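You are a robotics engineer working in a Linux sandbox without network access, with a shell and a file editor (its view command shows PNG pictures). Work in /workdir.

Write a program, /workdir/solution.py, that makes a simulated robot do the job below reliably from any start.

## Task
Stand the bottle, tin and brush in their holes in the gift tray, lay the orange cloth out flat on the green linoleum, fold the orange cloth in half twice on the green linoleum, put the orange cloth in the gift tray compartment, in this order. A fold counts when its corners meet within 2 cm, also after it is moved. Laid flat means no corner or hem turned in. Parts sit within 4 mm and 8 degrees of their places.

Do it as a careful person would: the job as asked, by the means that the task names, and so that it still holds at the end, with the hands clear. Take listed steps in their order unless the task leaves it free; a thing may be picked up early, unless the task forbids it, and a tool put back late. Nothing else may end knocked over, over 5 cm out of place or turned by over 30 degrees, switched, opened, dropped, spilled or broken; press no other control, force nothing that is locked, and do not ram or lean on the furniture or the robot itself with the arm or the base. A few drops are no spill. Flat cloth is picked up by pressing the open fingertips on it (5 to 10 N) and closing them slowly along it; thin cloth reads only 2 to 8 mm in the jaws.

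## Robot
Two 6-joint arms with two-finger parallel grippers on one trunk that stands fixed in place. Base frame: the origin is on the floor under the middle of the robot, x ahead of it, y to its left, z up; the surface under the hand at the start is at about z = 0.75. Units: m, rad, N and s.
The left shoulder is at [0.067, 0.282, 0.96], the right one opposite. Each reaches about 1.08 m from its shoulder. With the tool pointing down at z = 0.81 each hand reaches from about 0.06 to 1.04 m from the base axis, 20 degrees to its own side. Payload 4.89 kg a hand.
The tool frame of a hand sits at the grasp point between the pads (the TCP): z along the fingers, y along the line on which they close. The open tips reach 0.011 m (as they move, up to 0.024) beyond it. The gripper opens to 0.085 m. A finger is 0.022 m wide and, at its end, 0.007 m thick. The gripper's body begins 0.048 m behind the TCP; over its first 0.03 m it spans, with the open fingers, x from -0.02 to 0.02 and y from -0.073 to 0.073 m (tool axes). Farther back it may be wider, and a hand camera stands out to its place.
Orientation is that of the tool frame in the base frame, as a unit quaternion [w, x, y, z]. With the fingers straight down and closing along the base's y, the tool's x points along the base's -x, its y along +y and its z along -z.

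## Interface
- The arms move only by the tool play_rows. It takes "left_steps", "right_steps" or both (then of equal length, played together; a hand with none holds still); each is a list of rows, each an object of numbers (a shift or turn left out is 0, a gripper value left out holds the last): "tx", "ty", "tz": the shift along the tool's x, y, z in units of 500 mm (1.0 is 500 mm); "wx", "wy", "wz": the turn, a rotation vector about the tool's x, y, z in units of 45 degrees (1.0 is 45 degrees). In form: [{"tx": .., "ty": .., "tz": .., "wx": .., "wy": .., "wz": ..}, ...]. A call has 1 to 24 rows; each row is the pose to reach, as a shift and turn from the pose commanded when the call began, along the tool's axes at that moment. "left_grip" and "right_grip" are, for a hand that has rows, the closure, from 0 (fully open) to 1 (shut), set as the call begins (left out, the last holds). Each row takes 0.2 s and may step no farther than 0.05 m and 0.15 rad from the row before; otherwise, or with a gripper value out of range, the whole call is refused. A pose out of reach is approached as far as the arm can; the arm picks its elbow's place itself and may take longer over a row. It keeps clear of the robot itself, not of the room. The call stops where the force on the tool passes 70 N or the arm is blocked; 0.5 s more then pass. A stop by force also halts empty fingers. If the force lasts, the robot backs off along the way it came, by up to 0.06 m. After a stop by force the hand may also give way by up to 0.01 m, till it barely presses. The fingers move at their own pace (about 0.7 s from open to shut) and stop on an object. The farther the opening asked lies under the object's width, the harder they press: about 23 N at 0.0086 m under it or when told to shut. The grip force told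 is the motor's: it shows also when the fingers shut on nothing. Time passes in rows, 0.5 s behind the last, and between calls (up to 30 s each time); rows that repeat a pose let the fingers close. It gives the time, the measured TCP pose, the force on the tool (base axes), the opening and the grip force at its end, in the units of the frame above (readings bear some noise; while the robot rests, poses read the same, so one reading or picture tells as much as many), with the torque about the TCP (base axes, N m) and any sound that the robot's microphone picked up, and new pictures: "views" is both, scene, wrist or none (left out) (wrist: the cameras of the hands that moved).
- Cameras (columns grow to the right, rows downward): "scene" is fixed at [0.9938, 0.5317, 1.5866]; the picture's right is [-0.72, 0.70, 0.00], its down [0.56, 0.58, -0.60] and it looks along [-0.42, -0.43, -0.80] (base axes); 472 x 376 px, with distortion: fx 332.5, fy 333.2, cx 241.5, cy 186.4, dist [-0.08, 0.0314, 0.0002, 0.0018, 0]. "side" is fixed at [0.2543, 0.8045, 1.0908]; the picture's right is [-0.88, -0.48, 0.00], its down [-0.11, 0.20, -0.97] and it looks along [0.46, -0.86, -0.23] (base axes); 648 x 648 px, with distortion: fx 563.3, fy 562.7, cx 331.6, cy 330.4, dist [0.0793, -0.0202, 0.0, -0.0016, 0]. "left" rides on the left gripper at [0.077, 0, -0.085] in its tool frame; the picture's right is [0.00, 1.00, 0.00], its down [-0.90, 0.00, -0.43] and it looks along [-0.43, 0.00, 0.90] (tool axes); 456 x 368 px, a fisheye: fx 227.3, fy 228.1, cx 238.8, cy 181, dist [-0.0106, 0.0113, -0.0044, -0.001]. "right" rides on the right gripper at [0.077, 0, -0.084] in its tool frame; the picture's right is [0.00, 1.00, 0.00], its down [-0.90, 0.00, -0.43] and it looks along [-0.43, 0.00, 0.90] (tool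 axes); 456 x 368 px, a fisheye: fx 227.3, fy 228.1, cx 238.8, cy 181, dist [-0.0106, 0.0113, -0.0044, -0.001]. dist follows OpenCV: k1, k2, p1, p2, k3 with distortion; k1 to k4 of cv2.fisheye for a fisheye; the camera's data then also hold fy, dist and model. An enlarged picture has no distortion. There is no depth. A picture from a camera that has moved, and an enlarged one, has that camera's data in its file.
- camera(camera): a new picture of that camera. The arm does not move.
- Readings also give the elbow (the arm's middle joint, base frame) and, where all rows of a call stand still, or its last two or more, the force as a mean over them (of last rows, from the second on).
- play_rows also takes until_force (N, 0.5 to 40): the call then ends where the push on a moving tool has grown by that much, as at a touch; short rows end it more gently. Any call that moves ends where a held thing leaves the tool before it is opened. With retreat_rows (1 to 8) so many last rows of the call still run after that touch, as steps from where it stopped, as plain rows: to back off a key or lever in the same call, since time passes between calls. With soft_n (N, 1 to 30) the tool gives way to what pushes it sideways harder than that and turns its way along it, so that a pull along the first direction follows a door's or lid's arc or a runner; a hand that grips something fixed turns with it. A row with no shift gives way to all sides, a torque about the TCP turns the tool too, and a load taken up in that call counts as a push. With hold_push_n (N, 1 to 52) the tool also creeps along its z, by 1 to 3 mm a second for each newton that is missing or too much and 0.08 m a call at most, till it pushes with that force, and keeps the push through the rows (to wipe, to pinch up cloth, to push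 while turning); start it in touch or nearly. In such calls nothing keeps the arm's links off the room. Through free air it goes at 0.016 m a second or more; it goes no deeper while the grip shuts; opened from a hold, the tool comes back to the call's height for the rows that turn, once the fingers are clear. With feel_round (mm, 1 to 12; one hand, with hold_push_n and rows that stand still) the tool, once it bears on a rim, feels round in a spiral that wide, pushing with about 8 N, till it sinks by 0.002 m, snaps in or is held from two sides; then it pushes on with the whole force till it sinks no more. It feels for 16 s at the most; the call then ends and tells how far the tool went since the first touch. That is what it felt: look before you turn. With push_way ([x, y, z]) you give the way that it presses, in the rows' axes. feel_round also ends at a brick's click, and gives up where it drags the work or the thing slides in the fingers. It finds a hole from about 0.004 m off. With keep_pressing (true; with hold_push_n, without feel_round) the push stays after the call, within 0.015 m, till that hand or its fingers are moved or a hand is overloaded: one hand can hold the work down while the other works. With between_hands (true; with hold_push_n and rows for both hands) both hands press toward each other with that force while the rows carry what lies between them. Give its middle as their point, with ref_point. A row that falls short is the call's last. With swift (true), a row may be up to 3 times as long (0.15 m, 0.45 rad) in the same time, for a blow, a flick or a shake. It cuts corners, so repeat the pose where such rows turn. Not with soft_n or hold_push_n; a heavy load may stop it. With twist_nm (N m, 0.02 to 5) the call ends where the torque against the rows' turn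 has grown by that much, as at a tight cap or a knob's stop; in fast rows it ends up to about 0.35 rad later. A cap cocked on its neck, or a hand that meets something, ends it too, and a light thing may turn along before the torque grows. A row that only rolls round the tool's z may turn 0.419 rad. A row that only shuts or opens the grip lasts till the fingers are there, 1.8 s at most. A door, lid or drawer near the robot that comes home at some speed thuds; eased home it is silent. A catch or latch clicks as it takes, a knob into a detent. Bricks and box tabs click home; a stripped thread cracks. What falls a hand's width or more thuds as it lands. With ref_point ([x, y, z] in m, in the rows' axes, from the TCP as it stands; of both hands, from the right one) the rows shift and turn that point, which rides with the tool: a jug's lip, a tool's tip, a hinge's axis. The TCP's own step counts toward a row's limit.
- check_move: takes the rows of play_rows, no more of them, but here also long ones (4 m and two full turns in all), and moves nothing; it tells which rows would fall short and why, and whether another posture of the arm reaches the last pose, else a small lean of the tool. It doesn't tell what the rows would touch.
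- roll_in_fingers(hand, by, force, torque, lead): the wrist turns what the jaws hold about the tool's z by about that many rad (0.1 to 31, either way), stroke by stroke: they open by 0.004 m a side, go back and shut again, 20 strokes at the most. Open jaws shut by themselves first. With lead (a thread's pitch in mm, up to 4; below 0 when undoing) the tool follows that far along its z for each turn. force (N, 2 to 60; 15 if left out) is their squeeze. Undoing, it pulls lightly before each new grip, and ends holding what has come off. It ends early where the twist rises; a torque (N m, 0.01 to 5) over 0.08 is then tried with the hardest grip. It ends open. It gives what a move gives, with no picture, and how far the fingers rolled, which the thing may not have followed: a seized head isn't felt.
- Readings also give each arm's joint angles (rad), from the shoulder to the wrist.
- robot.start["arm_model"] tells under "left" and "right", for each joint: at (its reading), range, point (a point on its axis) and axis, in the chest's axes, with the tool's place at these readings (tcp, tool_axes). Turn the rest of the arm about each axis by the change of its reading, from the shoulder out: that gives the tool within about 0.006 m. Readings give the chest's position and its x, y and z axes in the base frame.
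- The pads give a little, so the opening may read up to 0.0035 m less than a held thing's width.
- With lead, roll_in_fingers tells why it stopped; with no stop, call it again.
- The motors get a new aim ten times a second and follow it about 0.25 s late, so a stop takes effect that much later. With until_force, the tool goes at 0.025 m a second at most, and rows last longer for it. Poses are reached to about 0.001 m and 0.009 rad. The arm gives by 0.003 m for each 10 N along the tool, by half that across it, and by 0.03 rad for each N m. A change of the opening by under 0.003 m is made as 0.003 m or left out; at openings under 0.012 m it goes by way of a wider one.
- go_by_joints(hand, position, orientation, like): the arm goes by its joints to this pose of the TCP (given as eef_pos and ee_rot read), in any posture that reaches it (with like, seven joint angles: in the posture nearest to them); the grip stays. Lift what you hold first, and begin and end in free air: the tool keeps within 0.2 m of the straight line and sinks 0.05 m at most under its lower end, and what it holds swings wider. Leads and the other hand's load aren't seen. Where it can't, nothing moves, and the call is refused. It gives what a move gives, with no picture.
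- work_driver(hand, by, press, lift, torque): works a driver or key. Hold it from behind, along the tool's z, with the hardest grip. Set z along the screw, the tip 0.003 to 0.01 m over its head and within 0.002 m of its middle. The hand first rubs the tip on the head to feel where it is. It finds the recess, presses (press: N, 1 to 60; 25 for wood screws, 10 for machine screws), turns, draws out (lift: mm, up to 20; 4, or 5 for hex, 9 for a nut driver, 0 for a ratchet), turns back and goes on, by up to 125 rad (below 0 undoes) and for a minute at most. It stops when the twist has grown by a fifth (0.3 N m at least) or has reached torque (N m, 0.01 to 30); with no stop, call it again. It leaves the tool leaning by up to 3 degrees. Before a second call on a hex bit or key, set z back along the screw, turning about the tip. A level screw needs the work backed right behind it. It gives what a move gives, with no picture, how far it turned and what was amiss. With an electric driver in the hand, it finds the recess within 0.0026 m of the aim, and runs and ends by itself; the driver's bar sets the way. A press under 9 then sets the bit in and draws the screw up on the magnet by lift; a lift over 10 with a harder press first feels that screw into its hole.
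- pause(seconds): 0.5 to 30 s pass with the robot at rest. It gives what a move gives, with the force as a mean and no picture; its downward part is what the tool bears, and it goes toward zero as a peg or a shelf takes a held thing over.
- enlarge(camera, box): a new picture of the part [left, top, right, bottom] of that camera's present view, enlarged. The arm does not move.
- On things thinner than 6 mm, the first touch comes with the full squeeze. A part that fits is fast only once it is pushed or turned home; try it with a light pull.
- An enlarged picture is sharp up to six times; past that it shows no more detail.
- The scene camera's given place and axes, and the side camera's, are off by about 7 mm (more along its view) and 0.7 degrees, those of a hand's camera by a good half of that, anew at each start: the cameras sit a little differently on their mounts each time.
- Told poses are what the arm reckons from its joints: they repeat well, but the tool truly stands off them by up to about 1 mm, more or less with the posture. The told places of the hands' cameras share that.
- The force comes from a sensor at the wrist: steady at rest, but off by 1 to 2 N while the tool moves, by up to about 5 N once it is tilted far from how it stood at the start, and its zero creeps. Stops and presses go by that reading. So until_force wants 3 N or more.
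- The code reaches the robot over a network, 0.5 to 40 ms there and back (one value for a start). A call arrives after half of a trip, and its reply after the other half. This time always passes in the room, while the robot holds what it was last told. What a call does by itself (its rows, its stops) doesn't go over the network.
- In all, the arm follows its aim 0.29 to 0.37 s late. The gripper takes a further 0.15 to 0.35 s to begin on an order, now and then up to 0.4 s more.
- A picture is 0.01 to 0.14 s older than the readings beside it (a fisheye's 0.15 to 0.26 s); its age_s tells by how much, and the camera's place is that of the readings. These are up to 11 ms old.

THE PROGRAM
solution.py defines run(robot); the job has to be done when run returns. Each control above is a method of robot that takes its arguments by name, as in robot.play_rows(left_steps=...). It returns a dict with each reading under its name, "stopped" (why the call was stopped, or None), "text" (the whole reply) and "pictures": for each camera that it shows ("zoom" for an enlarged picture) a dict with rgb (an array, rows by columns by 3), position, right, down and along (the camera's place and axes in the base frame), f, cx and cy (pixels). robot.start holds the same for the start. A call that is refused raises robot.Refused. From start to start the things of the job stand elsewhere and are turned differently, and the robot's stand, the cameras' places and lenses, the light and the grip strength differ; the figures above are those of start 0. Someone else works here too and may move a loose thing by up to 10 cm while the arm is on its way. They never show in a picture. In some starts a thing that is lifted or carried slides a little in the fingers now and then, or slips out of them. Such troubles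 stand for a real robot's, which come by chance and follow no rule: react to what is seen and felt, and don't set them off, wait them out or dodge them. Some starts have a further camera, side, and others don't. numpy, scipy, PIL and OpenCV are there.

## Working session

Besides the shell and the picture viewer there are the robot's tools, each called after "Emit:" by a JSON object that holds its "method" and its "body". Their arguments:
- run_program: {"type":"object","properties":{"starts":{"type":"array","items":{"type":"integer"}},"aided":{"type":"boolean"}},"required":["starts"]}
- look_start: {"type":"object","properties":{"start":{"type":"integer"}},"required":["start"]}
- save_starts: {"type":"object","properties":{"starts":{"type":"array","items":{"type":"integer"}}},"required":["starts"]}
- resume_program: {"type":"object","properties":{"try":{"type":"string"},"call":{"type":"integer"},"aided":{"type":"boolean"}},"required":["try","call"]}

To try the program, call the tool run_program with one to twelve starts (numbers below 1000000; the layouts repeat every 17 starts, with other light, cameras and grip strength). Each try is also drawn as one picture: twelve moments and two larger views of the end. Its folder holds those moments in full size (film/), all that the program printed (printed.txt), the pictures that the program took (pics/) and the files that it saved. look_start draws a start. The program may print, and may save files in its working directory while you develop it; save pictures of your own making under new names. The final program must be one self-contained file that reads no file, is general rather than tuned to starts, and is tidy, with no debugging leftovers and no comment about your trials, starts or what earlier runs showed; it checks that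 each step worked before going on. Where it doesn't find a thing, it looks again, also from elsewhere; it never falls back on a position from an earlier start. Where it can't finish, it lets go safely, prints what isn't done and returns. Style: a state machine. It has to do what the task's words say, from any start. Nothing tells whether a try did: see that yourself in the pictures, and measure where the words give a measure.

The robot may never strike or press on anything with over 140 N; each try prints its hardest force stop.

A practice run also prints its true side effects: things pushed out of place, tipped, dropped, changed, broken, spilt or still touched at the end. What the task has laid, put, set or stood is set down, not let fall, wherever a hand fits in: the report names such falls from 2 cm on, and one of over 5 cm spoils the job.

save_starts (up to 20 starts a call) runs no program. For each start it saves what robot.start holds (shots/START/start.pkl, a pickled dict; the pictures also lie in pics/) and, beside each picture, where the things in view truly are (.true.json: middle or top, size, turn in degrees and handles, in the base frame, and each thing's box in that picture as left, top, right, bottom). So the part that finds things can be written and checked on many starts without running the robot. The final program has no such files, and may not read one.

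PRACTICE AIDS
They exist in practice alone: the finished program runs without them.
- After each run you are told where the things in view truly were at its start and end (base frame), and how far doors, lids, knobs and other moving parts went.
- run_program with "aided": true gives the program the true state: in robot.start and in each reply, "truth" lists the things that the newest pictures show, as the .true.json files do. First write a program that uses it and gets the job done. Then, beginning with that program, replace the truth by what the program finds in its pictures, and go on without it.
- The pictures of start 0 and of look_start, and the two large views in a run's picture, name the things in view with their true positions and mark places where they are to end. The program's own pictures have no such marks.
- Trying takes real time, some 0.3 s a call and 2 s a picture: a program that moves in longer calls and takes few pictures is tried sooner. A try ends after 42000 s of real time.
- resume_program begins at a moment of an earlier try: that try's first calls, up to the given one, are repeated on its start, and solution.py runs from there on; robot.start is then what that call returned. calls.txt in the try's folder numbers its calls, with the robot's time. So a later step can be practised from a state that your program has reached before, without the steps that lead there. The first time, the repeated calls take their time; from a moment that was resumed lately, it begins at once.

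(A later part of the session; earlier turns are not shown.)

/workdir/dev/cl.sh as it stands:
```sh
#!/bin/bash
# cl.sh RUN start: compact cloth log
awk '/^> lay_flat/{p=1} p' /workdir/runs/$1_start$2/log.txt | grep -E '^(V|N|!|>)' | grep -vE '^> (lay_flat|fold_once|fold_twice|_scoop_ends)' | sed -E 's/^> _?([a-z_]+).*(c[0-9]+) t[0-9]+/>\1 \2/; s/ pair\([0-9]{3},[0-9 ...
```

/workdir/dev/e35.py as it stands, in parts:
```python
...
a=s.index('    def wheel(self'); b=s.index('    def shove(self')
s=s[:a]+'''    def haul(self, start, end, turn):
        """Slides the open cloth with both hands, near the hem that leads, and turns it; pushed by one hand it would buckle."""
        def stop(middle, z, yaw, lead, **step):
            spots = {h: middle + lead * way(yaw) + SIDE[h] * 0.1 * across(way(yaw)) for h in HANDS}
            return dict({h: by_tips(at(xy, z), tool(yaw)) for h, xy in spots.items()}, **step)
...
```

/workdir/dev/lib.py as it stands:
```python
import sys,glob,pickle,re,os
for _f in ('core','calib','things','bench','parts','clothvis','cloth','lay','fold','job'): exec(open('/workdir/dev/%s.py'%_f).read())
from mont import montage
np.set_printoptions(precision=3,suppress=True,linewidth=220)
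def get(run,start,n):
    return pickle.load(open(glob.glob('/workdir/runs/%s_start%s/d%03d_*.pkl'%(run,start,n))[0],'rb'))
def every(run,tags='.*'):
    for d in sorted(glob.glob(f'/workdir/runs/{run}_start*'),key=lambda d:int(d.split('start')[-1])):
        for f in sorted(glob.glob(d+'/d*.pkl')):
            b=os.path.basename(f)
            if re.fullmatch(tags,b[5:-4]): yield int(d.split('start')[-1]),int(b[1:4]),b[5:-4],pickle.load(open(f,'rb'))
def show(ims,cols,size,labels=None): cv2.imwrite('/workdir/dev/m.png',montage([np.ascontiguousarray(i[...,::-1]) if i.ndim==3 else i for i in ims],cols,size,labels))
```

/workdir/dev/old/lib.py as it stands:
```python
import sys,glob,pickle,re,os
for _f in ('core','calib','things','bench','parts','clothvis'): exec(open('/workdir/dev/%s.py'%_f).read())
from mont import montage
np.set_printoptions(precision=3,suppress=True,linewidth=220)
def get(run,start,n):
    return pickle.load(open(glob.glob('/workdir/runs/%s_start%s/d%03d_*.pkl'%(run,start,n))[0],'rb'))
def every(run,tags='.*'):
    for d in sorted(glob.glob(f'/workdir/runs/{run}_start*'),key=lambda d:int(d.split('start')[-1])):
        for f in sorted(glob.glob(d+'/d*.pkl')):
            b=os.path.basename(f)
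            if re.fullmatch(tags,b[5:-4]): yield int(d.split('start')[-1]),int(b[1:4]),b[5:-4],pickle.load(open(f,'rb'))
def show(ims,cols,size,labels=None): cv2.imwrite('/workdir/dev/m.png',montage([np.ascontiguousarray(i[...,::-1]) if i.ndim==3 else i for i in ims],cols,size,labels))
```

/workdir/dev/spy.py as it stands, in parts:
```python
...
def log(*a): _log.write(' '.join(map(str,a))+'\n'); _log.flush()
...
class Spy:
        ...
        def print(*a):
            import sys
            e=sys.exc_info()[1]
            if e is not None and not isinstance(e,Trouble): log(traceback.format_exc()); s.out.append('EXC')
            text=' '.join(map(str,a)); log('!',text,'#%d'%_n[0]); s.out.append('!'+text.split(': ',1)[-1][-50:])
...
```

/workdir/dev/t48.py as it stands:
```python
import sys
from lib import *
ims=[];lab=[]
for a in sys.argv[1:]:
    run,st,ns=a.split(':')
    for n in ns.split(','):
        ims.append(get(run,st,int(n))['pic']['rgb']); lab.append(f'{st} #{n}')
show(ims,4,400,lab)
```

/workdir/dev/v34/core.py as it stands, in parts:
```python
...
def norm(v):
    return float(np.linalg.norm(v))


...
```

```bash
cd /workdir/dev; export PYTHONPATH=$PYTHONPATH:/workdir/dev:/workdir; for s in 65 66 60; do ./cl.sh 035 $s | cut -c1-230; done; grep -n -B8 -A8 '^!' ../runs/035_start60/log.txt | cut -c1-300 | head -60; python3 t51.py 035
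```

```text
V #38 lo0.20 top64 z(1,1,1,16) a0.184 s(60,219,68,225) c(3,12,15,10) b33  >glide c87
V #39 lo0.20 top52 z(1,1,1,4) a0.186 s(191,66,218,67) c(16,11,1,0) b39  >lay_roughly c97 N l(783,23) f2.2 (35, 2) w2.0 N r(702,-141) f3.6 (39, 3) w3.1
V #42 lo0.93 top26 z(1,2,2,6) a0.867 s(250,266,268,250) c(1,2,5,4) b9  >glide c123
V #43 lo0.93 top25 z(1,2,2,5) a0.882 s(253,269,267,255) c(1,1,4,4) b6  >comb c130 >glide c130
V #44 lo0.97 top11 z(1,2,2,1) a0.922 s(268,270,268,267) c(4,1,4,3) b3  >stretch c138
V #45 lo0.97 top6 z(1,2,2,1) a0.911 s(268,266,267,269) c(0,1,0,3) b3  >stretch c148
V #46 lo0.96 top11 z(1,2,2,1) a0.913 s(268,269,266,268) c(2,3,1,2) b3  >stretch c158
V #47 lo0.97 top8 z(1,2,3,1) a0.915 s(267,269,269,269) c(1,2,0,2) b3  >stretch c168
V #48 lo0.97 top10 z(1,2,2,1) a0.920 s(269,270,267,269) c(2,1,2,2) b3  >lay_by_hem c178 N l(854,72) f0.0 (30, 1) w2.4 r(856,-172) f0.0 (31, 0) w3.1
V #50 lo0.96 top14 z(10,14,1,5) a0.906 s(265,270,264,264) c(2,1,1,5) b4  >stretch c193
V #51 lo0.95 top12 z(8,12,1,4) a0.906 s(265,268,267,267) c(2,1,3,1) b4  >stretch c203
V #52 lo0.97 top12 z(5,12,1,4) a0.915 s(270,267,265,268) c(2,0,2,2) b4  >stretch c213
V #53 lo0.97 top12 z(6,12,1,5) a0.917 s(269,269,268,268) c(1,0,3,0) b3  >stretch c223
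V #54 lo0.97 top12 z(5,12,1,5) a0.917 s(268,269,268,267) c(3,1,1,2) b3  >lay_by_hem c233 N l(843,68) f0.0 (33, 2) w2.7 r(837,-174) f0.0 (30, 3) w2.4
V #56 lo0.98 top15 z(2,1,14,1) a0.923 s(268,270,267,268) c(6,1,4,0) b5  >stretch c248
V #57 lo0.95 top12 z(1,1,12,1) a0.901 s(265,266,265,266) c(1,0,1,2) b4  >stretch c258
V #58 lo0.95 top11 z(3,2,6,1) a0.900 s(267,267,263,264) c(3,3,3,3) b5  >stretch c268
V #59 lo0.97 top7 z(2,1,7,1) a0.908 s(268,266,265,269) c(2,1,1,0) b3  >haul c278 >haul c284
V #60 lo0.97 top8 z(2,1,7,1) a0.920 s(271,267,271,265) c(0,0,4,1) b3  >fold c292 >haul c292
V #61 lo0.95 top7 z(-2,-12,7,1) a0.889 s(259,268,263,267) c(1,1,3,1) b5 
V #65 lo0.50 top14 z(9,11,6,1) pair(9,5) all(274,274) a0.469 s(138,273,132,270) c(2,2,2,2) b3  >fold c315 >glide c315
V #66 lo0.50 top13 z(9,11,6,1) pair(10,6) all(268,268) a0.463 s(269,136,269,133) c(3,3,1,1) b4  >glide c322
V #67 lo0.51 top12 z(5,11,6,-9) pair(16,7) all(275,275) a0.466 s(271,135,271,132) c(2,2,1,4) b3  >glide c329
V #68 lo0.49 top11 z(0,11,6,-14) pair(16,9) all(276,276) a0.466 s(269,135,270,133) c(2,2,1,6) b5 
V #72 lo0.26 top21 z(7,9,6,21) pair(14,3) all(17,11) a0.247 s(136,139,137,139) c(2,1,4,1) b4  >stow c351 >glide c351
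V #73 lo0.27 top20 z(7,9,6,20) pair(14,4) all(15,10) a0.251 s(140,140,139,140) c(6,1,3,1) b4  >glide c359 >slide c366 >scoop_corner c376 >lay_in c382 >tidy_up c388
V #79 lo0.27 top24 z(11,15,11,24) pair(14,6) all(17,13) a0.248 s(136,141,135,144) c(3,2,4,4) b3  >stands c392 >measure c394 >stands c396 >measure c398 >stands c400 >measure c402

V #44 lo0.27 top44 z(1,1,1,1) a0.266 s(97,204,119,226) c(2,34,19,14) b33  >glide c98
V #45 lo0.28 top37 z(1,1,1,1) a0.262 s(106,191,112,222) c(4,42,17,15) b37  >lay_roughly c106 N l(765,127) f0.4 (36, 2) w1.5 N r(788,-51) f1.0 (36, 3) w2.5
V #48 lo0.97 top11 z(1,2,3,11) a0.933 s(265,271,275,271) c(14,0,5,7) b11 hid
V #49 lo0.97 top11 z(1,2,3,11) a0.927 s(268,271,270,271) c(18,1,5,4) b14  >glide c134
V #50 lo0.97 top12 z(1,2,3,12) a0.922 s(267,272,268,270) c(20,1,5,4) b14  >stretch c142
V #51 lo0.97 top15 z(1,2,3,15) a0.937 s(272,270,269,273) c(3,2,1,4) b3  >stretch c152
V #52 lo0.98 top15 z(1,2,2,15) a0.938 s(272,272,269,272) c(4,1,2,0) b3  >haul c162
V #53 lo0.98 top15 z(1,2,2,15) a0.940 s(271,271,269,275) c(4,1,1,0) b4  >haul c170 >haul c175
V #54 lo0.98 top15 z(1,2,2,15) a0.947 s(273,274,271,272) c(1,0,2,1) b2  >fold c183 >haul c183
V #55 lo0.99 top15 z(-6,0,2,15) a0.940 s(272,274,270,270) c(0,0,1,1) b6 
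V #59 lo0.52 top13 z(13,3,1,10) pair(4,3) all(274,274) a0.490 s(136,276,138,277) c(3,2,2,3) b3  >fold c206 >glide c206
V #60 lo0.50 top13 z(13,3,1,10) pair(4,3) all(272,272) a0.482 s(274,136,274,137) c(2,2,2,2) b4  >glide c213
V #61 lo0.50 top11 z(11,3,1,8) pair(4,3) all(275,275) a0.482 s(275,137,275,137) c(2,3,2,0) b4 
V #65 lo0.25 top17 z(4,3,1,6) pair(4,4) all(6,4) a0.248 s(139,138,137,139) c(1,1,2,2) b2  >stow c236 >glide c236
V #66 lo0.27 top17 z(4,2,1,6) pair(4,4) all(6,4) a0.250 s(140,139,139,138) c(1,2,1,0) b4  >glide c244 >slide c252 >scoop_corner c262 >lay_in c268 >tidy_up c274
V #72 lo0.27 top20 z(8,8,6,11) pair(7,6) all(8,6) a0.237 s(135,133,137,134) c(1,1,3,2) b6  >stands c278 >measure c280 >stands c282 >measure c284 >stands c286 >measure c288

V #47 lo0.27 top49 z(1,1,1,1) a0.265 s(98,187,103,217) c(5,32,11,13) b30 hid
V #48 lo0.27 top49 z(1,1,1,1) a0.266 s(96,191,105,219) c(3,31,15,13) b28  >glide c118
V #49 lo0.27 top48 z(1,1,1,1) a0.264 s(96,186,101,211) c(3,26,15,13) b31  >lay_roughly c125 N l(730,126) f0.4 (36, 2) w1.9 N r(705,-48) f1.6 (35, 3) w2.5
V #52 lo0.86 top31 z(1,4,-34,18) a0.798 s(231,268,239,254) c(13,4,4,3) b13 hid
V #53 lo0.86 top31 z(1,4,-34,18) a0.805 s(234,267,242,251) c(14,3,5,5) b11  >glide c153
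V #54 lo0.97 top15 z(1,4,1,15) a0.918 s(265,271,269,269) c(21,1,5,4) b15  >haul c161
V #55 lo0.98 top15 z(1,4,1,15) a0.941 s(268,272,274,273) c(20,1,4,3) b14  >stretch c169
V #56 lo0.97 top15 z(1,4,1,15) a0.940 s(270,272,271,273) c(3,2,3,3) b3  >stretch c179
V #57 lo0.98 top15 z(1,4,2,15) a0.945 s(273,274,269,273) c(4,1,3,0) b3  >haul c189 >haul c195
V #58 lo0.99 top15 z(1,4,2,15) a0.953 s(274,274,274,270) c(3,1,1,0) b3  >fold c203 >haul c203
V #59 lo0.99 top15 z(-5,3,2,15) a0.944 s(273,274,271,270) c(2,1,0,0) b4 
V #63 lo0.52 top12 z(12,3,1,9) pair(4,3) all(276,276) a0.490 s(137,277,138,278) c(4,2,1,2) b3  >fold c226 >glide c226
V #64 lo0.50 top12 z(12,3,1,10) pair(4,4) all(272,271) a0.481 s(275,136,273,137) c(2,3,3,1) b3  >glide c233
V #65 lo0.51 top11 z(11,3,1,8) pair(4,4) all(275,275) a0.484 s(276,136,275,137) c(2,4,2,1) b3  >glide c241
V #66 lo0.51 top10 z(8,3,1,5) pair(4,4) all(278,278) a0.483 s(274,136,274,137) c(3,3,2,1) b4 
V #70 lo0.25 top17 z(4,2,1,6) pair(4,4) all(7,6) a0.249 s(139,138,137,139) c(1,2,2,2) b3  >stow c264 >glide c264
V #71 lo0.27 top17 z(4,2,1,6) pair(4,4) all(6,6) a0.250 s(140,139,140,138) c(1,3,1,1) b3  >glide c272 >slide c279 >scoop_corner c289 >lay_in c295 >tidy_up c301
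V #77 lo0.27 top21 z(8,8,6,10) pair(6,5) all(10,9) a0.241 s(140,134,139,135) c(6,2,1,3) b4  >stands c305 >measure c307 >stands c309 >measure c311 >stands c313 >measure c315
99-   fit brush #30 0.90 (0,0) -0deg
100-> take brush #30 c59 t83
101-    c60 85.4 2 {'right_grip': 0.39, 'swift': True} r [ 0.661 -0.209  0.809] F[0.1 0.4 0.1] w52.4  
102-   loc brush #31 0.62 (1,-2) -1deg
103-    c62 87.9 2 {'until_force': 6} r [ 0.662 -0.209  0.777] F[ 0.1 -0.1  0.3] w52.4  
104-    c63 89.4 1 {'right_grip': 0.81} r [ 0.662 -0.209  0.774] F[0.2 0.1 0.3] w27.9  
105-> set_in #31 c63 t89
106-    c64 91.1 6 {} r [ 0.733 -0.221  0.817] F[-0.4 -0.2  0.2] w16.4 stopped in row 6 (right hand): the held thing left the tool; the commanded pose is now the measured one 
107:! Trouble with standing the parts in their holes: a move was stopped: stopped in row 6 (right hand): the held thing left the tool; the commanded pose is now the measured one. #31
108-> let_go #31 c64 t91
109-    c65 92.3 1 {'right_grip': 0.62} r [ 0.734 -0.221  0.818] F[-0.3 -0.1 -0.1] w32.5  
110-    c66 93.4 2 {} r [ 0.733 -0.221  0.866] F[-0.2  0.1  0. ] w32.5  
111-> stand_parts #31 c66 t93
112-    c67 95.2 2 {'left_grip': 0.0, 'right_grip': 0.0, 'swift': True} l [0.54  0.44  1.039] F[ 0.1  0.1 -0.5] w85.3 r [ 0.78  -0.153  0.886] F[-0.1 -0.2  0.2] w85.3  
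113-   fit tray #32 0.84 (0,0) 0deg
114-> measure brush #32 c68 t95
115-    c69 96.6 2 {'left_grip': 0.0, 'right_grip': 0.0, 'swift': True} l [0.54  0.44  1.039] F[-0.1  0.5 -0.6] w85.3 r [ 0.764 -0.152  0.904] F[ 0.   0.  -0.4] w85.3  
035 60 F1 L(  3,  1,  3) R( -2,  2,  2) drag(  3,  4) D(0,0)(2,-1) | F2 ( -3, -2) (  2,  2) (  1, -1) side+1 D(-1,0)(1,1) | end(out,left) ( -4, -1) ( -3, -4) ( -8, -4)
035 63 F1 L( -1, -4,  1) R(  1, -3,  9) drag(  0,  0) D(1,0)(-1,-1) | F2 (  2,  3) (  4,  2) (  5,  3) side+1 D(-4,-3)(-7,2) | end(out,left) (  3, -1) (  0, -3) (  0,  0)
035 65 F1 L( -5,  0,  8) R( -3, -3,  5) drag(  2,  1) D(1,-1)(-1,-3) | F2 (  1,  0) (  8, -7) (  5, -6) side+1 D(-3,-3)(0,0) | end(out,left) ( -1, -4) ( -3,-13) ( -8, -8)
035 66 F1 L(  3,  0,  3) R( -2,  0,  2) drag(  3, -1) D(0,-3)(0,-2) | F2 ( -1, -2) (  3,  0) (  1, -3) side+1 D(-4,-1)(-3,2) | end(out,left) ( -2, -1) ( -1, -4) ( -6,  0)
035 71 F1 L(  1,  0,  1) R(  3, -1,  1) drag(  0, -4) D(-4,0)(-2,0) | F2 (  0,  4) (  3,  2) (  2,  1) side+1 D(-13,1)(-9,2) | end(out,left) (  0,  2) (  1, -1) ( -3,  2)
035 74 F1 L(  6, -2,  8) R( -1, -1,  2) drag(  1,  2) D(0,-2)(2,-1) | F2 (  2, -1) (  5,  1) (  4, -4) side+1 D(-7,2)(-7,2) | end(out,left) (  2,  1) (  3,  0) ( -2,  2)
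```

```bash
cd /workdir/dev; cat parts.py
```

```text
# ---------------------------------------------------------------- the tray and its parts

# Height, depth of the hole, height of the finger tips in the grasp, and the grasps: (turn against the thing, width).
PARTS = {
    "bottle": dict(height=0.089, depth=0.022, tips=0.030, grasps=[(0, 0.035)]),
    "tin": dict(height=0.03, depth=0.012, tips=0.016, grasps=[(0, 0.05)]),
    "brush": dict(height=0.04, depth=0.018, tips=0.024, grasps=[(0, 0.028), (np.pi / 2, 0.06)]),
}
# Of a fallen part: its width, the height at which the pads take it, and the turns after which it lies the same.
FALLEN = {
    "lying bottle": (0.035, 0.0175, [0]), "lying tin": (0.05, 0.025, [0]), "lying brush": (0.06, 0.017, [0]),
    "upturned tin": (0.05, 0.016, range(0, 360, 30)), "upturned brush": (0.06, 0.016, [0, 180]),
}
TRAY_FLOOR = TABLE + 0.005
HOVER = 0.014

Grasp = namedtuple("Grasp", "name turn width pitch")


class Tray:
    """Stands the parts in the gift tray and slides it about, all with the right hand."""

    def __init__(self, bench):
        self.bench, self.arms, self.eyes, self.things = bench, bench.arms, bench.eyes, bench.things
        self.filled, self.bottomed = [], {}
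        self.grasp = self.load = None
        self.shifted = np.zeros(2)

    def seat(self, name, tray=None):
        tray = tray or self.things["tray"]
        return Pose(tray.world(HOLES[name][0]), tray.yaw, TRAY_TOP - PARTS[name]["depth"])

    def next_part(self):
        return next((name for name in PARTS if name not in self.filled), None)

    def _note(self, tray):
        self.things.update({name: self.seat(name, tray) for name in self.filled}, tray=tray)

    def _sight(self):
        """The tray's pose near the known one, as the right hand's camera shows it now, and how well that fits."""
        held = self.grasp and self.grasp.name
        skins = [skin(name, self.things[name]) for name in PARTS if name in self.things and name != held]
        if held:
            skins.append(placed(self.load, self.arms.pos("right"), self.arms.rot("right")))
        return fit_edges("tray", hidden(self.eyes.wide("right"), skins), self.things["tray"], (0.008, 0.004, 0.002))

    def _confirm(self):
        pose, score = self._sight()
        if score < 0.36 or norm(pose.xy - self.things["tray"].xy) > 0.008:
            raise Trouble("the tray is no longer where it was")

    def _look_down(self, xy, z, yaw=None):
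        yaw = np.clip(yaw_of(self.arms.rot("right")) if yaw is None else yaw, -1.5, 1.5)
        self.bench.travel(FULL_OPENING, right=self.bench.overhead("right", xy, z + 0.18, yaw), left=self.bench.parked("left"))

    def find(self, name=None):
        """Measures the tray's pose from above; from over a part's hole, with the hand turned as for setting it in."""
        for lost in [False] * ("tray" in self.things) + [True]:
            if lost:
                self.bench.seek("tray")
                self._note(self.things["tray"])
            if name:
                seat, grasp = self.seat(name), Grasp(name, *PARTS[name]["grasps"][0], 0)
                self._look_down(seat.xy, seat.base + PARTS[name]["height"], self._setting_yaw(grasp)[1])
            else:
                self._look_down(self.things["tray"].xy, TRAY_TOP + 0.09)
            pose, score = self._sight()
            if score > 0.5:
                return self._note(pose)

    # ---- parts

    def _level(self, name, xy):
        """The level on which a part at this place stands."""
        local = self.things["tray"].local(xy)
        if norm(local - HOLES[name][0]) < 0.005:
            return self.seat(name).base
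        if outside(local, COMPARTMENT[1], COMPARTMENT[0]) < 0:
            return TRAY_FLOOR
        return TRAY_TOP if outside(local, TRAY_HALF) < 0 else TABLE

    def measure(self, name):
        """Looks straight down on a part for its exact pose."""
        bench = self.bench
        if name not in self.things:
            bench.seek(name)
        for misses in range(5):
            guess, top = self.things[name], PARTS[name]["height"]
            guess.base = self._level(name, guess.xy)
            self._look_down(guess.xy, guess.base + top, None if guess.fall or guess.base != TABLE else self._plan(name)[1])
            pic = self.eyes.close("right", guess.xy, 0.075 if guess.fall else 0.055, guess.base + top)
            if bench.spot(name, [pic], guess.xy, 0.025, guess.base, 0.3):
                pose, score = self.things[name], 1
                if not pose.fall:
                    pose, score = fit_edges(name, pic, pose, (0.003, 0.0015))
                self.things[name], pose.fit = pose, score
                settled = self._level(name, pose.xy) == guess.base or misses > 0 and guess.base > TRAY_FLOOR
                if score > 0.42 and settled and norm(pose.xy - guess.xy) < 0.022:
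                    return pose
                if misses < 2:
                    continue
            if misses > 1 or not bench.spot(name, [self.eyes.wide("right")], guess.xy, 0.15):
                bench.seek(name, 3 if misses > 1 else 1)
        raise Trouble(f"the {name} does not show clearly")

    @staticmethod
    def _hold(grasp, pose, yaw):
        """The tool's pose in a grasp of the part."""
        rot = tool(yaw, grasp.pitch)
        pad = at(pose.xy, pose.base + PARTS[grasp.name]["tips"] + 0.007 + 0.009 * abs(grasp.pitch))
        return pad - rot[:, 2] * (tip_reach(grasp.width) - 0.007), rot

    def _best_yaw(self, grasp, pose, spare, things):
        yaws = np.arange(-1.8, 1.81, 0.3)
        if grasp.name == "brush":
            yaws = [y for y in wrap(pose.yaw + grasp.turn + np.array([0, np.pi])) if abs(y) < 2.2]

        def worth(yaw):
            pos, rot = self._hold(grasp, pose, yaw)
            reach = self.arms.spare_reach("right", pos + UP * 0.05, rot)
            return min(self.bench.room("right", pos, rot, grasp.width + spare, things), 2 * reach) - 0.001 * abs(yaw)

        return max((worth(yaw), yaw) for yaw in yaws)

    def _setting_yaw(self, grasp):
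        return self._best_yaw(grasp, self.seat(grasp.name), 0.012, self.bench.others(grasp.name, "tray"))

    def _around(self, name):
        """The things that may be in the way of taking a part."""
        return self.bench.others(name, *["tray"] * (self.things[name].base != TABLE))

    def _plan(self, name):
        """The roomiest grasp for taking a part and setting it in, and the tool's yaw at the part."""
        pose, around, plans = self.things[name], self._around(name), []
        for pitch in (0, 0.15, -0.15, 0.3, 0.45):
            for rank, (turn, width) in enumerate(PARTS[name]["grasps"]):
                grasp = Grasp(name, turn, width, pitch)
                take = self._best_yaw(grasp, pose, 0.024, around)
                give = self._setting_yaw(grasp)
                plans.append((min(take[0], give[0]) - 0.02 * abs(pitch) - 0.004 * rank, grasp, take[1]))
            if max(plans)[0] > 0.011:
                break
        return max(plans)[1:]

    def take(self, name):
        grasp, yaw = self._plan(name)
        self._seize(grasp, *self._hold(grasp, self.things[name], yaw))

    def _seize(self, grasp, pos, rot):
        """Comes down on a part, if it is still there, and closes the fingers on it."""
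        arms, name, pose = self.arms, grasp.name, self.things[grasp.name]
        balls = skin(name, pose)
        above = at(pos, balls[:, 2].max() + 0.015 + tip_reach(grasp.width))
        self.bench.travel(min(grasp.width + 0.024, FULL_OPENING), right=(above, rot))
        still, score = locate(pose.fall or name, [self.eyes.wide("right")], pose.xy, 0.025, pose.base, 0.001)
        if score < 0.26 or norm(still.xy - pose.xy) > (0.022 if name == "brush" or pose.fall else 0.007):
            raise Trouble(f"the {name} has been moved")
        self.bench.move(dict(right=(pos, rot)), step=0.02, until_force=6)
        arms.grip(["right"], grasp.width - 0.012)
        if abs(arms.opening("right") - grasp.width) > 0.005:
            raise Trouble(f"the {name} is not in the fingers")
        self.grasp, self.load = grasp, np.c_[(balls[:, :3] - arms.pos("right")) @ arms.rot("right"), balls[:, 3]]

    def turn_over(self, name):
        """Takes a fallen part with a leaning hand, turns it a quarter turn toward standing and sets it down."""
        pose, options = self.things[name], []
        width, pad, turns = FALLEN[pose.fall]
        for turn in np.radians(turns):
            for pitch in (-0.8, -0.95, -1.1, 0.75, 0.6, 0.45):
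                yaw = wrap(pose.yaw + turn + np.pi * (pitch > 0))
                rot = tool(yaw, pitch)
                pos = at(pose.xy, pose.base + pad) - rot[:, 2] * (tip_reach(width) - 0.007)
                room = min(self.bench.room("right", pos, rot, width + 0.024, self._around(name)),
                           2 * self.arms.spare_reach("right", pos + UP * 0.05, rot), 0.01)
                options.append((room - 0.01 * abs(abs(pitch) - 0.8) - 0.001 * abs(yaw) - (abs(yaw) > 2.3), pitch, yaw, pos))
        _, pitch, yaw, pos = max(options, key=lambda option: option[0])
        self._seize(Grasp(name, 0, width, pitch), pos, tool(yaw, pitch))
        self.bench.move(dict(right=(pos + UP * 0.05, None)), step=0.025)
        self._put_down([tool(yaw, pitch - np.sign(pitch) * np.pi / 2) for yaw in (-1.5, -1, -0.5, 0, 0.5, 1, 1.5)])

    def _carry(self, pos, rot):
        self.bench.move(*self.bench.route("right", pos, rot, load=self.load, ignore=[self.grasp.name]), step=0.025)

    def set_in(self):
        """Carries the part in the fingers to its hole and lowers it in, feeling for the hole if it meets the rim."""
        arms, grasp, name = self.arms, self.grasp, self.grasp.name
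        depth = PARTS[name]["depth"]
        pos, rot = self._hold(grasp, self.seat(name), self._setting_yaw(grasp)[1])
        self._carry(pos + UP * (depth + HOVER), rot)
        self._confirm()
        arms.go(dict(right=(pos - UP * 0.01, rot)), step=0.004, until_force=4)
        touch = arms.pos("right")[2]
        if touch > pos[2] + 0.7 * depth:
            arms.grip(["right"], None, 3, hold_push_n=9, feel_round=5, push_way=[float(v) for v in rot.T @ -UP])
            if arms.pos("right")[2] > max(pos[2] + 0.7 * depth, touch - 0.005):
                raise Trouble(f"the {name} does not go into its hole")
        self.bottomed[name] = abs(arms.pos("right")[2] - pos[2]) < 0.004
        self._leave(self.seat(name))

    def _leave(self, pose):
        """Opens the fingers on the part, which now has this pose, and lifts them clear of it."""
        arms, name, width, self.grasp = self.arms, self.grasp.name, self.grasp.width, None
        arms.grip(["right"], width + 0.012)
        self.things[name] = pose
        self.bench.lift_off(["right"], pose.base + PARTS[name]["height"] + 0.02 - arms.tips("right")[2])

    def _put_down(self, rots):
        """Sets the part in the fingers down in the nearest free place on the table, at one of these orientations."""
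        arms, grasp, things = self.arms, self.grasp, self.bench.others(self.grasp.name)
        here, options = placed(self.load, arms.pos("right"), arms.rot("right"))[:, :2].mean(0), []
        for rot in rots:
            balls = placed(self.load, 0, rot)
            for shift in lattice([(-0.16, 0.16)] * 2, 0.033):
                pos = at(here + shift - balls[:, :2].mean(0), TABLE - balls[:, 2].min())
                room = min(self.bench.room("right", pos, rot, grasp.width + 0.024, things),
                           clearance(balls + (*pos, 0), things) - 0.015, here[0] + shift[0] - self.bench.edge - 0.05,
                           2 * arms.spare_reach("right", pos + UP * 0.06, rot))
                worth = room - 0.02 * norm(shift) - 0.001 * norm(turn_between(arms.rot("right"), rot))
                options.append((worth, here + shift, pos, rot))
        _, xy, pos, rot = max(options, key=lambda option: option[0])
        self._carry(pos + UP * 0.025, rot)
        arms.go(dict(right=(pos - UP * 0.02, rot)), step=0.005, until_force=4)
        self._leave(Pose(xy))

    def take_out(self, name):
        """Puts a part that sits badly on the tray back on the table, where it can be taken squarely."""
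        self.take(name)
        self.bench.lift_off(["right"], 0.036)
        self._put_down([self.arms.rot("right")])

    def let_go(self):
        """Puts down a part that is still in the fingers."""
        arms, grasp = self.arms, self.grasp
        if not grasp:
            return
        balls = placed(self.load, arms.pos("right"), arms.rot("right"))
        if arms.opening("right") < grasp.width - 0.006:
            self.things[grasp.name], self.grasp = Pose(balls[:, :2].mean(0)), None
            return
        self.bench.lift_off(["right"], max(0, TRAY_TOP + HOVER - balls[:, 2].min()))
        if self.bench.spot("tray", [self.eyes.wide("right")], self.things["tray"].xy, 0.14):
            self._note(self.things["tray"])
        self._put_down([arms.rot("right")])

    def stands(self, name):
        """Looks whether the part stands in its hole; one that is tilted in it shows a top of the wrong shape."""
        self.find(name)
        self.filled = [other for other in self.filled if other != name]
        self.things[name] = seat = self.seat(name)
        pose = self.measure(name)
        square = name != "brush" or abs(wrap(pose.yaw - seat.yaw, np.pi)) < 0.12
        if not pose.fall and square and norm(pose.xy - seat.xy) < 0.004 and (pose.fit > 0.85 or self.bottomed[name]):
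            self.filled.append(name)
            self.things[name] = self.seat(name)
        return name in self.filled

    # ---- sliding the tray

    def solids(self, tray):
        """The tray at a pose, and the parts that stand in it."""
        return dict({name: self.seat(name, tray) for name in self.filled}, tray=tray)

    def lack_of_reach(self, tray, middles):
        return max(0, 0.012 - min(self.arms.spare_reach("right", at(tray.world(m), 0.85), tool()) for m in middles))

    def free_shift(self, fault):
        """The shortest free slide after which the tray's pose has no fault; failing that, the one with the least."""
        tray, things = self.things["tray"], self.bench.others("tray", *self.filled)
        rim_balls = skin("tray", tray)[::2]
        need = min(0.015, clearance(rim_balls, things) - 0.002)
        best = (fault(tray), np.zeros(2))
        for angle in np.radians(range(0, 360, 10)):
            for length in np.arange(0.01, 0.26, 0.01):
                shift = way(angle) * length
                balls = rim_balls + (*shift, 0, 0)
                if 0.05 * length > best[0] or clearance(balls, things) < need or balls[:, 0].min() < self.bench.lino[0] - LINO:
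                    break
                best = min(best, (fault(Pose(tray.xy + shift, tray.yaw)) + 0.05 * length, shift), key=lambda option: option[0])
        return best[1]

    def slide(self, shift):
        """Takes the tray by a wall of its compartment and slides it over the table."""
        arms, tray, opening = self.arms, self.things["tray"], 0.034
        points, normals = rim(np.add(COMPARTMENT[1], 0.003), COMPARTMENT[0], 0.02)
        options = []
        for point, normal in zip(points, normals):
            if normal[1] >= 0 and abs(across(normal) @ (point - COMPARTMENT[0])) < 0.07:
                for pitch in (0, 0.25, -0.25):
                    rot, xy = tool(wrap(heading(normal @ tray.axes) - np.pi / 2, np.pi), pitch), tray.world(point)
                    pos = at(xy, TABLE + 0.016) - rot[:, 2] * tip_reach(0)
                    room = min(self.bench.room("right", pos + UP * 0.04, rot, opening, {}),
                               self.bench.room("right", pos, rot, opening, self.bench.others("tray")),
                               self.bench.room("right", pos + at(shift, 0), rot, opening, self.bench.others("tray", *self.filled)))
                    lever = abs(across(unit(shift)) @ (xy - tray.xy))
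                    options.append((room - 0.1 * lever - 0.01 * abs(pitch), len(options), point, rot))
        point, rot = max(options)[2:]
        wall = lambda z: (at(tray.world(point), z) - rot[:, 2] * tip_reach(0), rot)
        self.bench.travel(opening, right=wall(TRAY_TOP + 0.05), left=self.bench.parked("left"))
        self._confirm()
        self.bench.move(dict(right=wall(TRAY_TOP + 0.008)))
        self.bench.move(dict(right=wall(TABLE + 0.016)), step=0.01, until_force=8)
        arms.grip(["right"], 0)
        if not 0.002 < arms.opening("right") < 0.011:
            raise Trouble("the tray's wall is not in the fingers")
        start = arms.pos("right")
        arms.go(dict(right=(start + at(shift, 0), None)), step=0.014)
        went = (arms.pos("right") - start)[:2]
        self._note(Pose(tray.xy + went, tray.yaw))
        self.shifted += went
        arms.grip(["right"], 0.026)
        self.bench.lift_off(["right"], 0.08)
        self.find()
        self.shifted += self.things["tray"].xy - tray.xy - went
```

```bash
cd /workdir/dev; export PYTHONPATH=$PYTHONPATH:/workdir/dev:/workdir; cat > t53.py <<'EOF'
from t16 import *
import re
rows=[]
for d in sorted(glob.glob('/workdir/runs/03[245]_start*')):
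    run,st=os.path.basename(d).split('_start')
    for l in open(d+'/log.txt'):
        m=re.match(r'V #(\d+) lo([\d.]+) .* a([\d.]+) s\((.*?)\) c\((.*?)\) b(\d+)',l)
        if m and float(m[2])>=.9:
            s=np.array(eval(m[4])); c=np.array(eval(m[5]))
            if c.max()<8 and int(m[6])<8:
                t=[t for t in get(run,st,int(m[1]))['truth'] if t['name']=='orange cloth'][0]; C=np.array(t['own_corners'])[:,:2]
                if C[:,0].min()<get(run,st,int(m[1]))['lino'][0]-.2: continue
                ts=np.linalg.norm(C-np.roll(C,1,0),axis=1)
                rows.append((run,st,int(m[1]),float(m[2]),float(m[3]),s.min(),round(s.mean()),round(ts.min()*1000),round(ts.mean()*1000)))
for r in rows:
    if r[4]<.93: print(*r)
R=np.array([r[3:] for r in rows]); print(len(R),(R[:,3]-R[:,5]).mean(),(R[:,3]-R[:,5]).std())
EOF
sed -i '1a import os' t53.py; python3 t53.py; python3 t48.py 035:65:44,47,48,60
```

```text
032 64 51 0.93 0.913 256 266 254 265
032 71 57 0.97 0.914 261 267 252 263
032 71 58 0.95 0.911 257 268 240 265
034 63 44 0.94 0.905 261 266 260 269
034 64 45 0.96 0.921 262 268 257 268
034 64 46 0.96 0.92 268 269 270 272
034 64 48 0.96 0.919 266 269 270 273
034 64 49 0.97 0.928 269 270 271 273
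034 66 58 0.95 0.924 266 269 268 270
034 66 69 0.93 0.891 262 265 264 269
034 66 70 0.97 0.928 267 269 272 274
034 70 40 0.96 0.929 263 268 262 268
034 72 44 0.96 0.924 265 268 266 268
034 72 45 0.95 0.909 264 267 266 269
034 72 46 0.95 0.91 264 267 266 269
034 72 47 0.95 0.909 266 268 262 269
035 63 47 0.96 0.929 269 270 270 271
035 65 43 0.93 0.882 253 261 251 264
035 65 44 0.97 0.922 267 268 267 270
035 65 45 0.97 0.911 266 268 271 272
035 65 46 0.96 0.913 266 268 272 274
035 65 47 0.97 0.915 267 268 272 273
035 65 48 0.97 0.92 267 269 273 275
035 65 50 0.96 0.906 264 266 262 267
035 65 51 0.95 0.906 265 267 268 270
035 65 52 0.97 0.915 265 268 268 273
035 65 53 0.97 0.917 268 268 269 271
035 65 54 0.97 0.917 267 268 270 273
035 65 56 0.98 0.923 267 268 265 271
035 65 57 0.95 0.901 265 266 266 270
035 65 58 0.95 0.9 263 265 269 272
035 65 59 0.97 0.908 265 267 270 272
035 65 60 0.97 0.92 265 268 270 272
035 74 49 0.96 0.92 267 269 269 270
88 -0.7727272727272727 2.839363215771167
```

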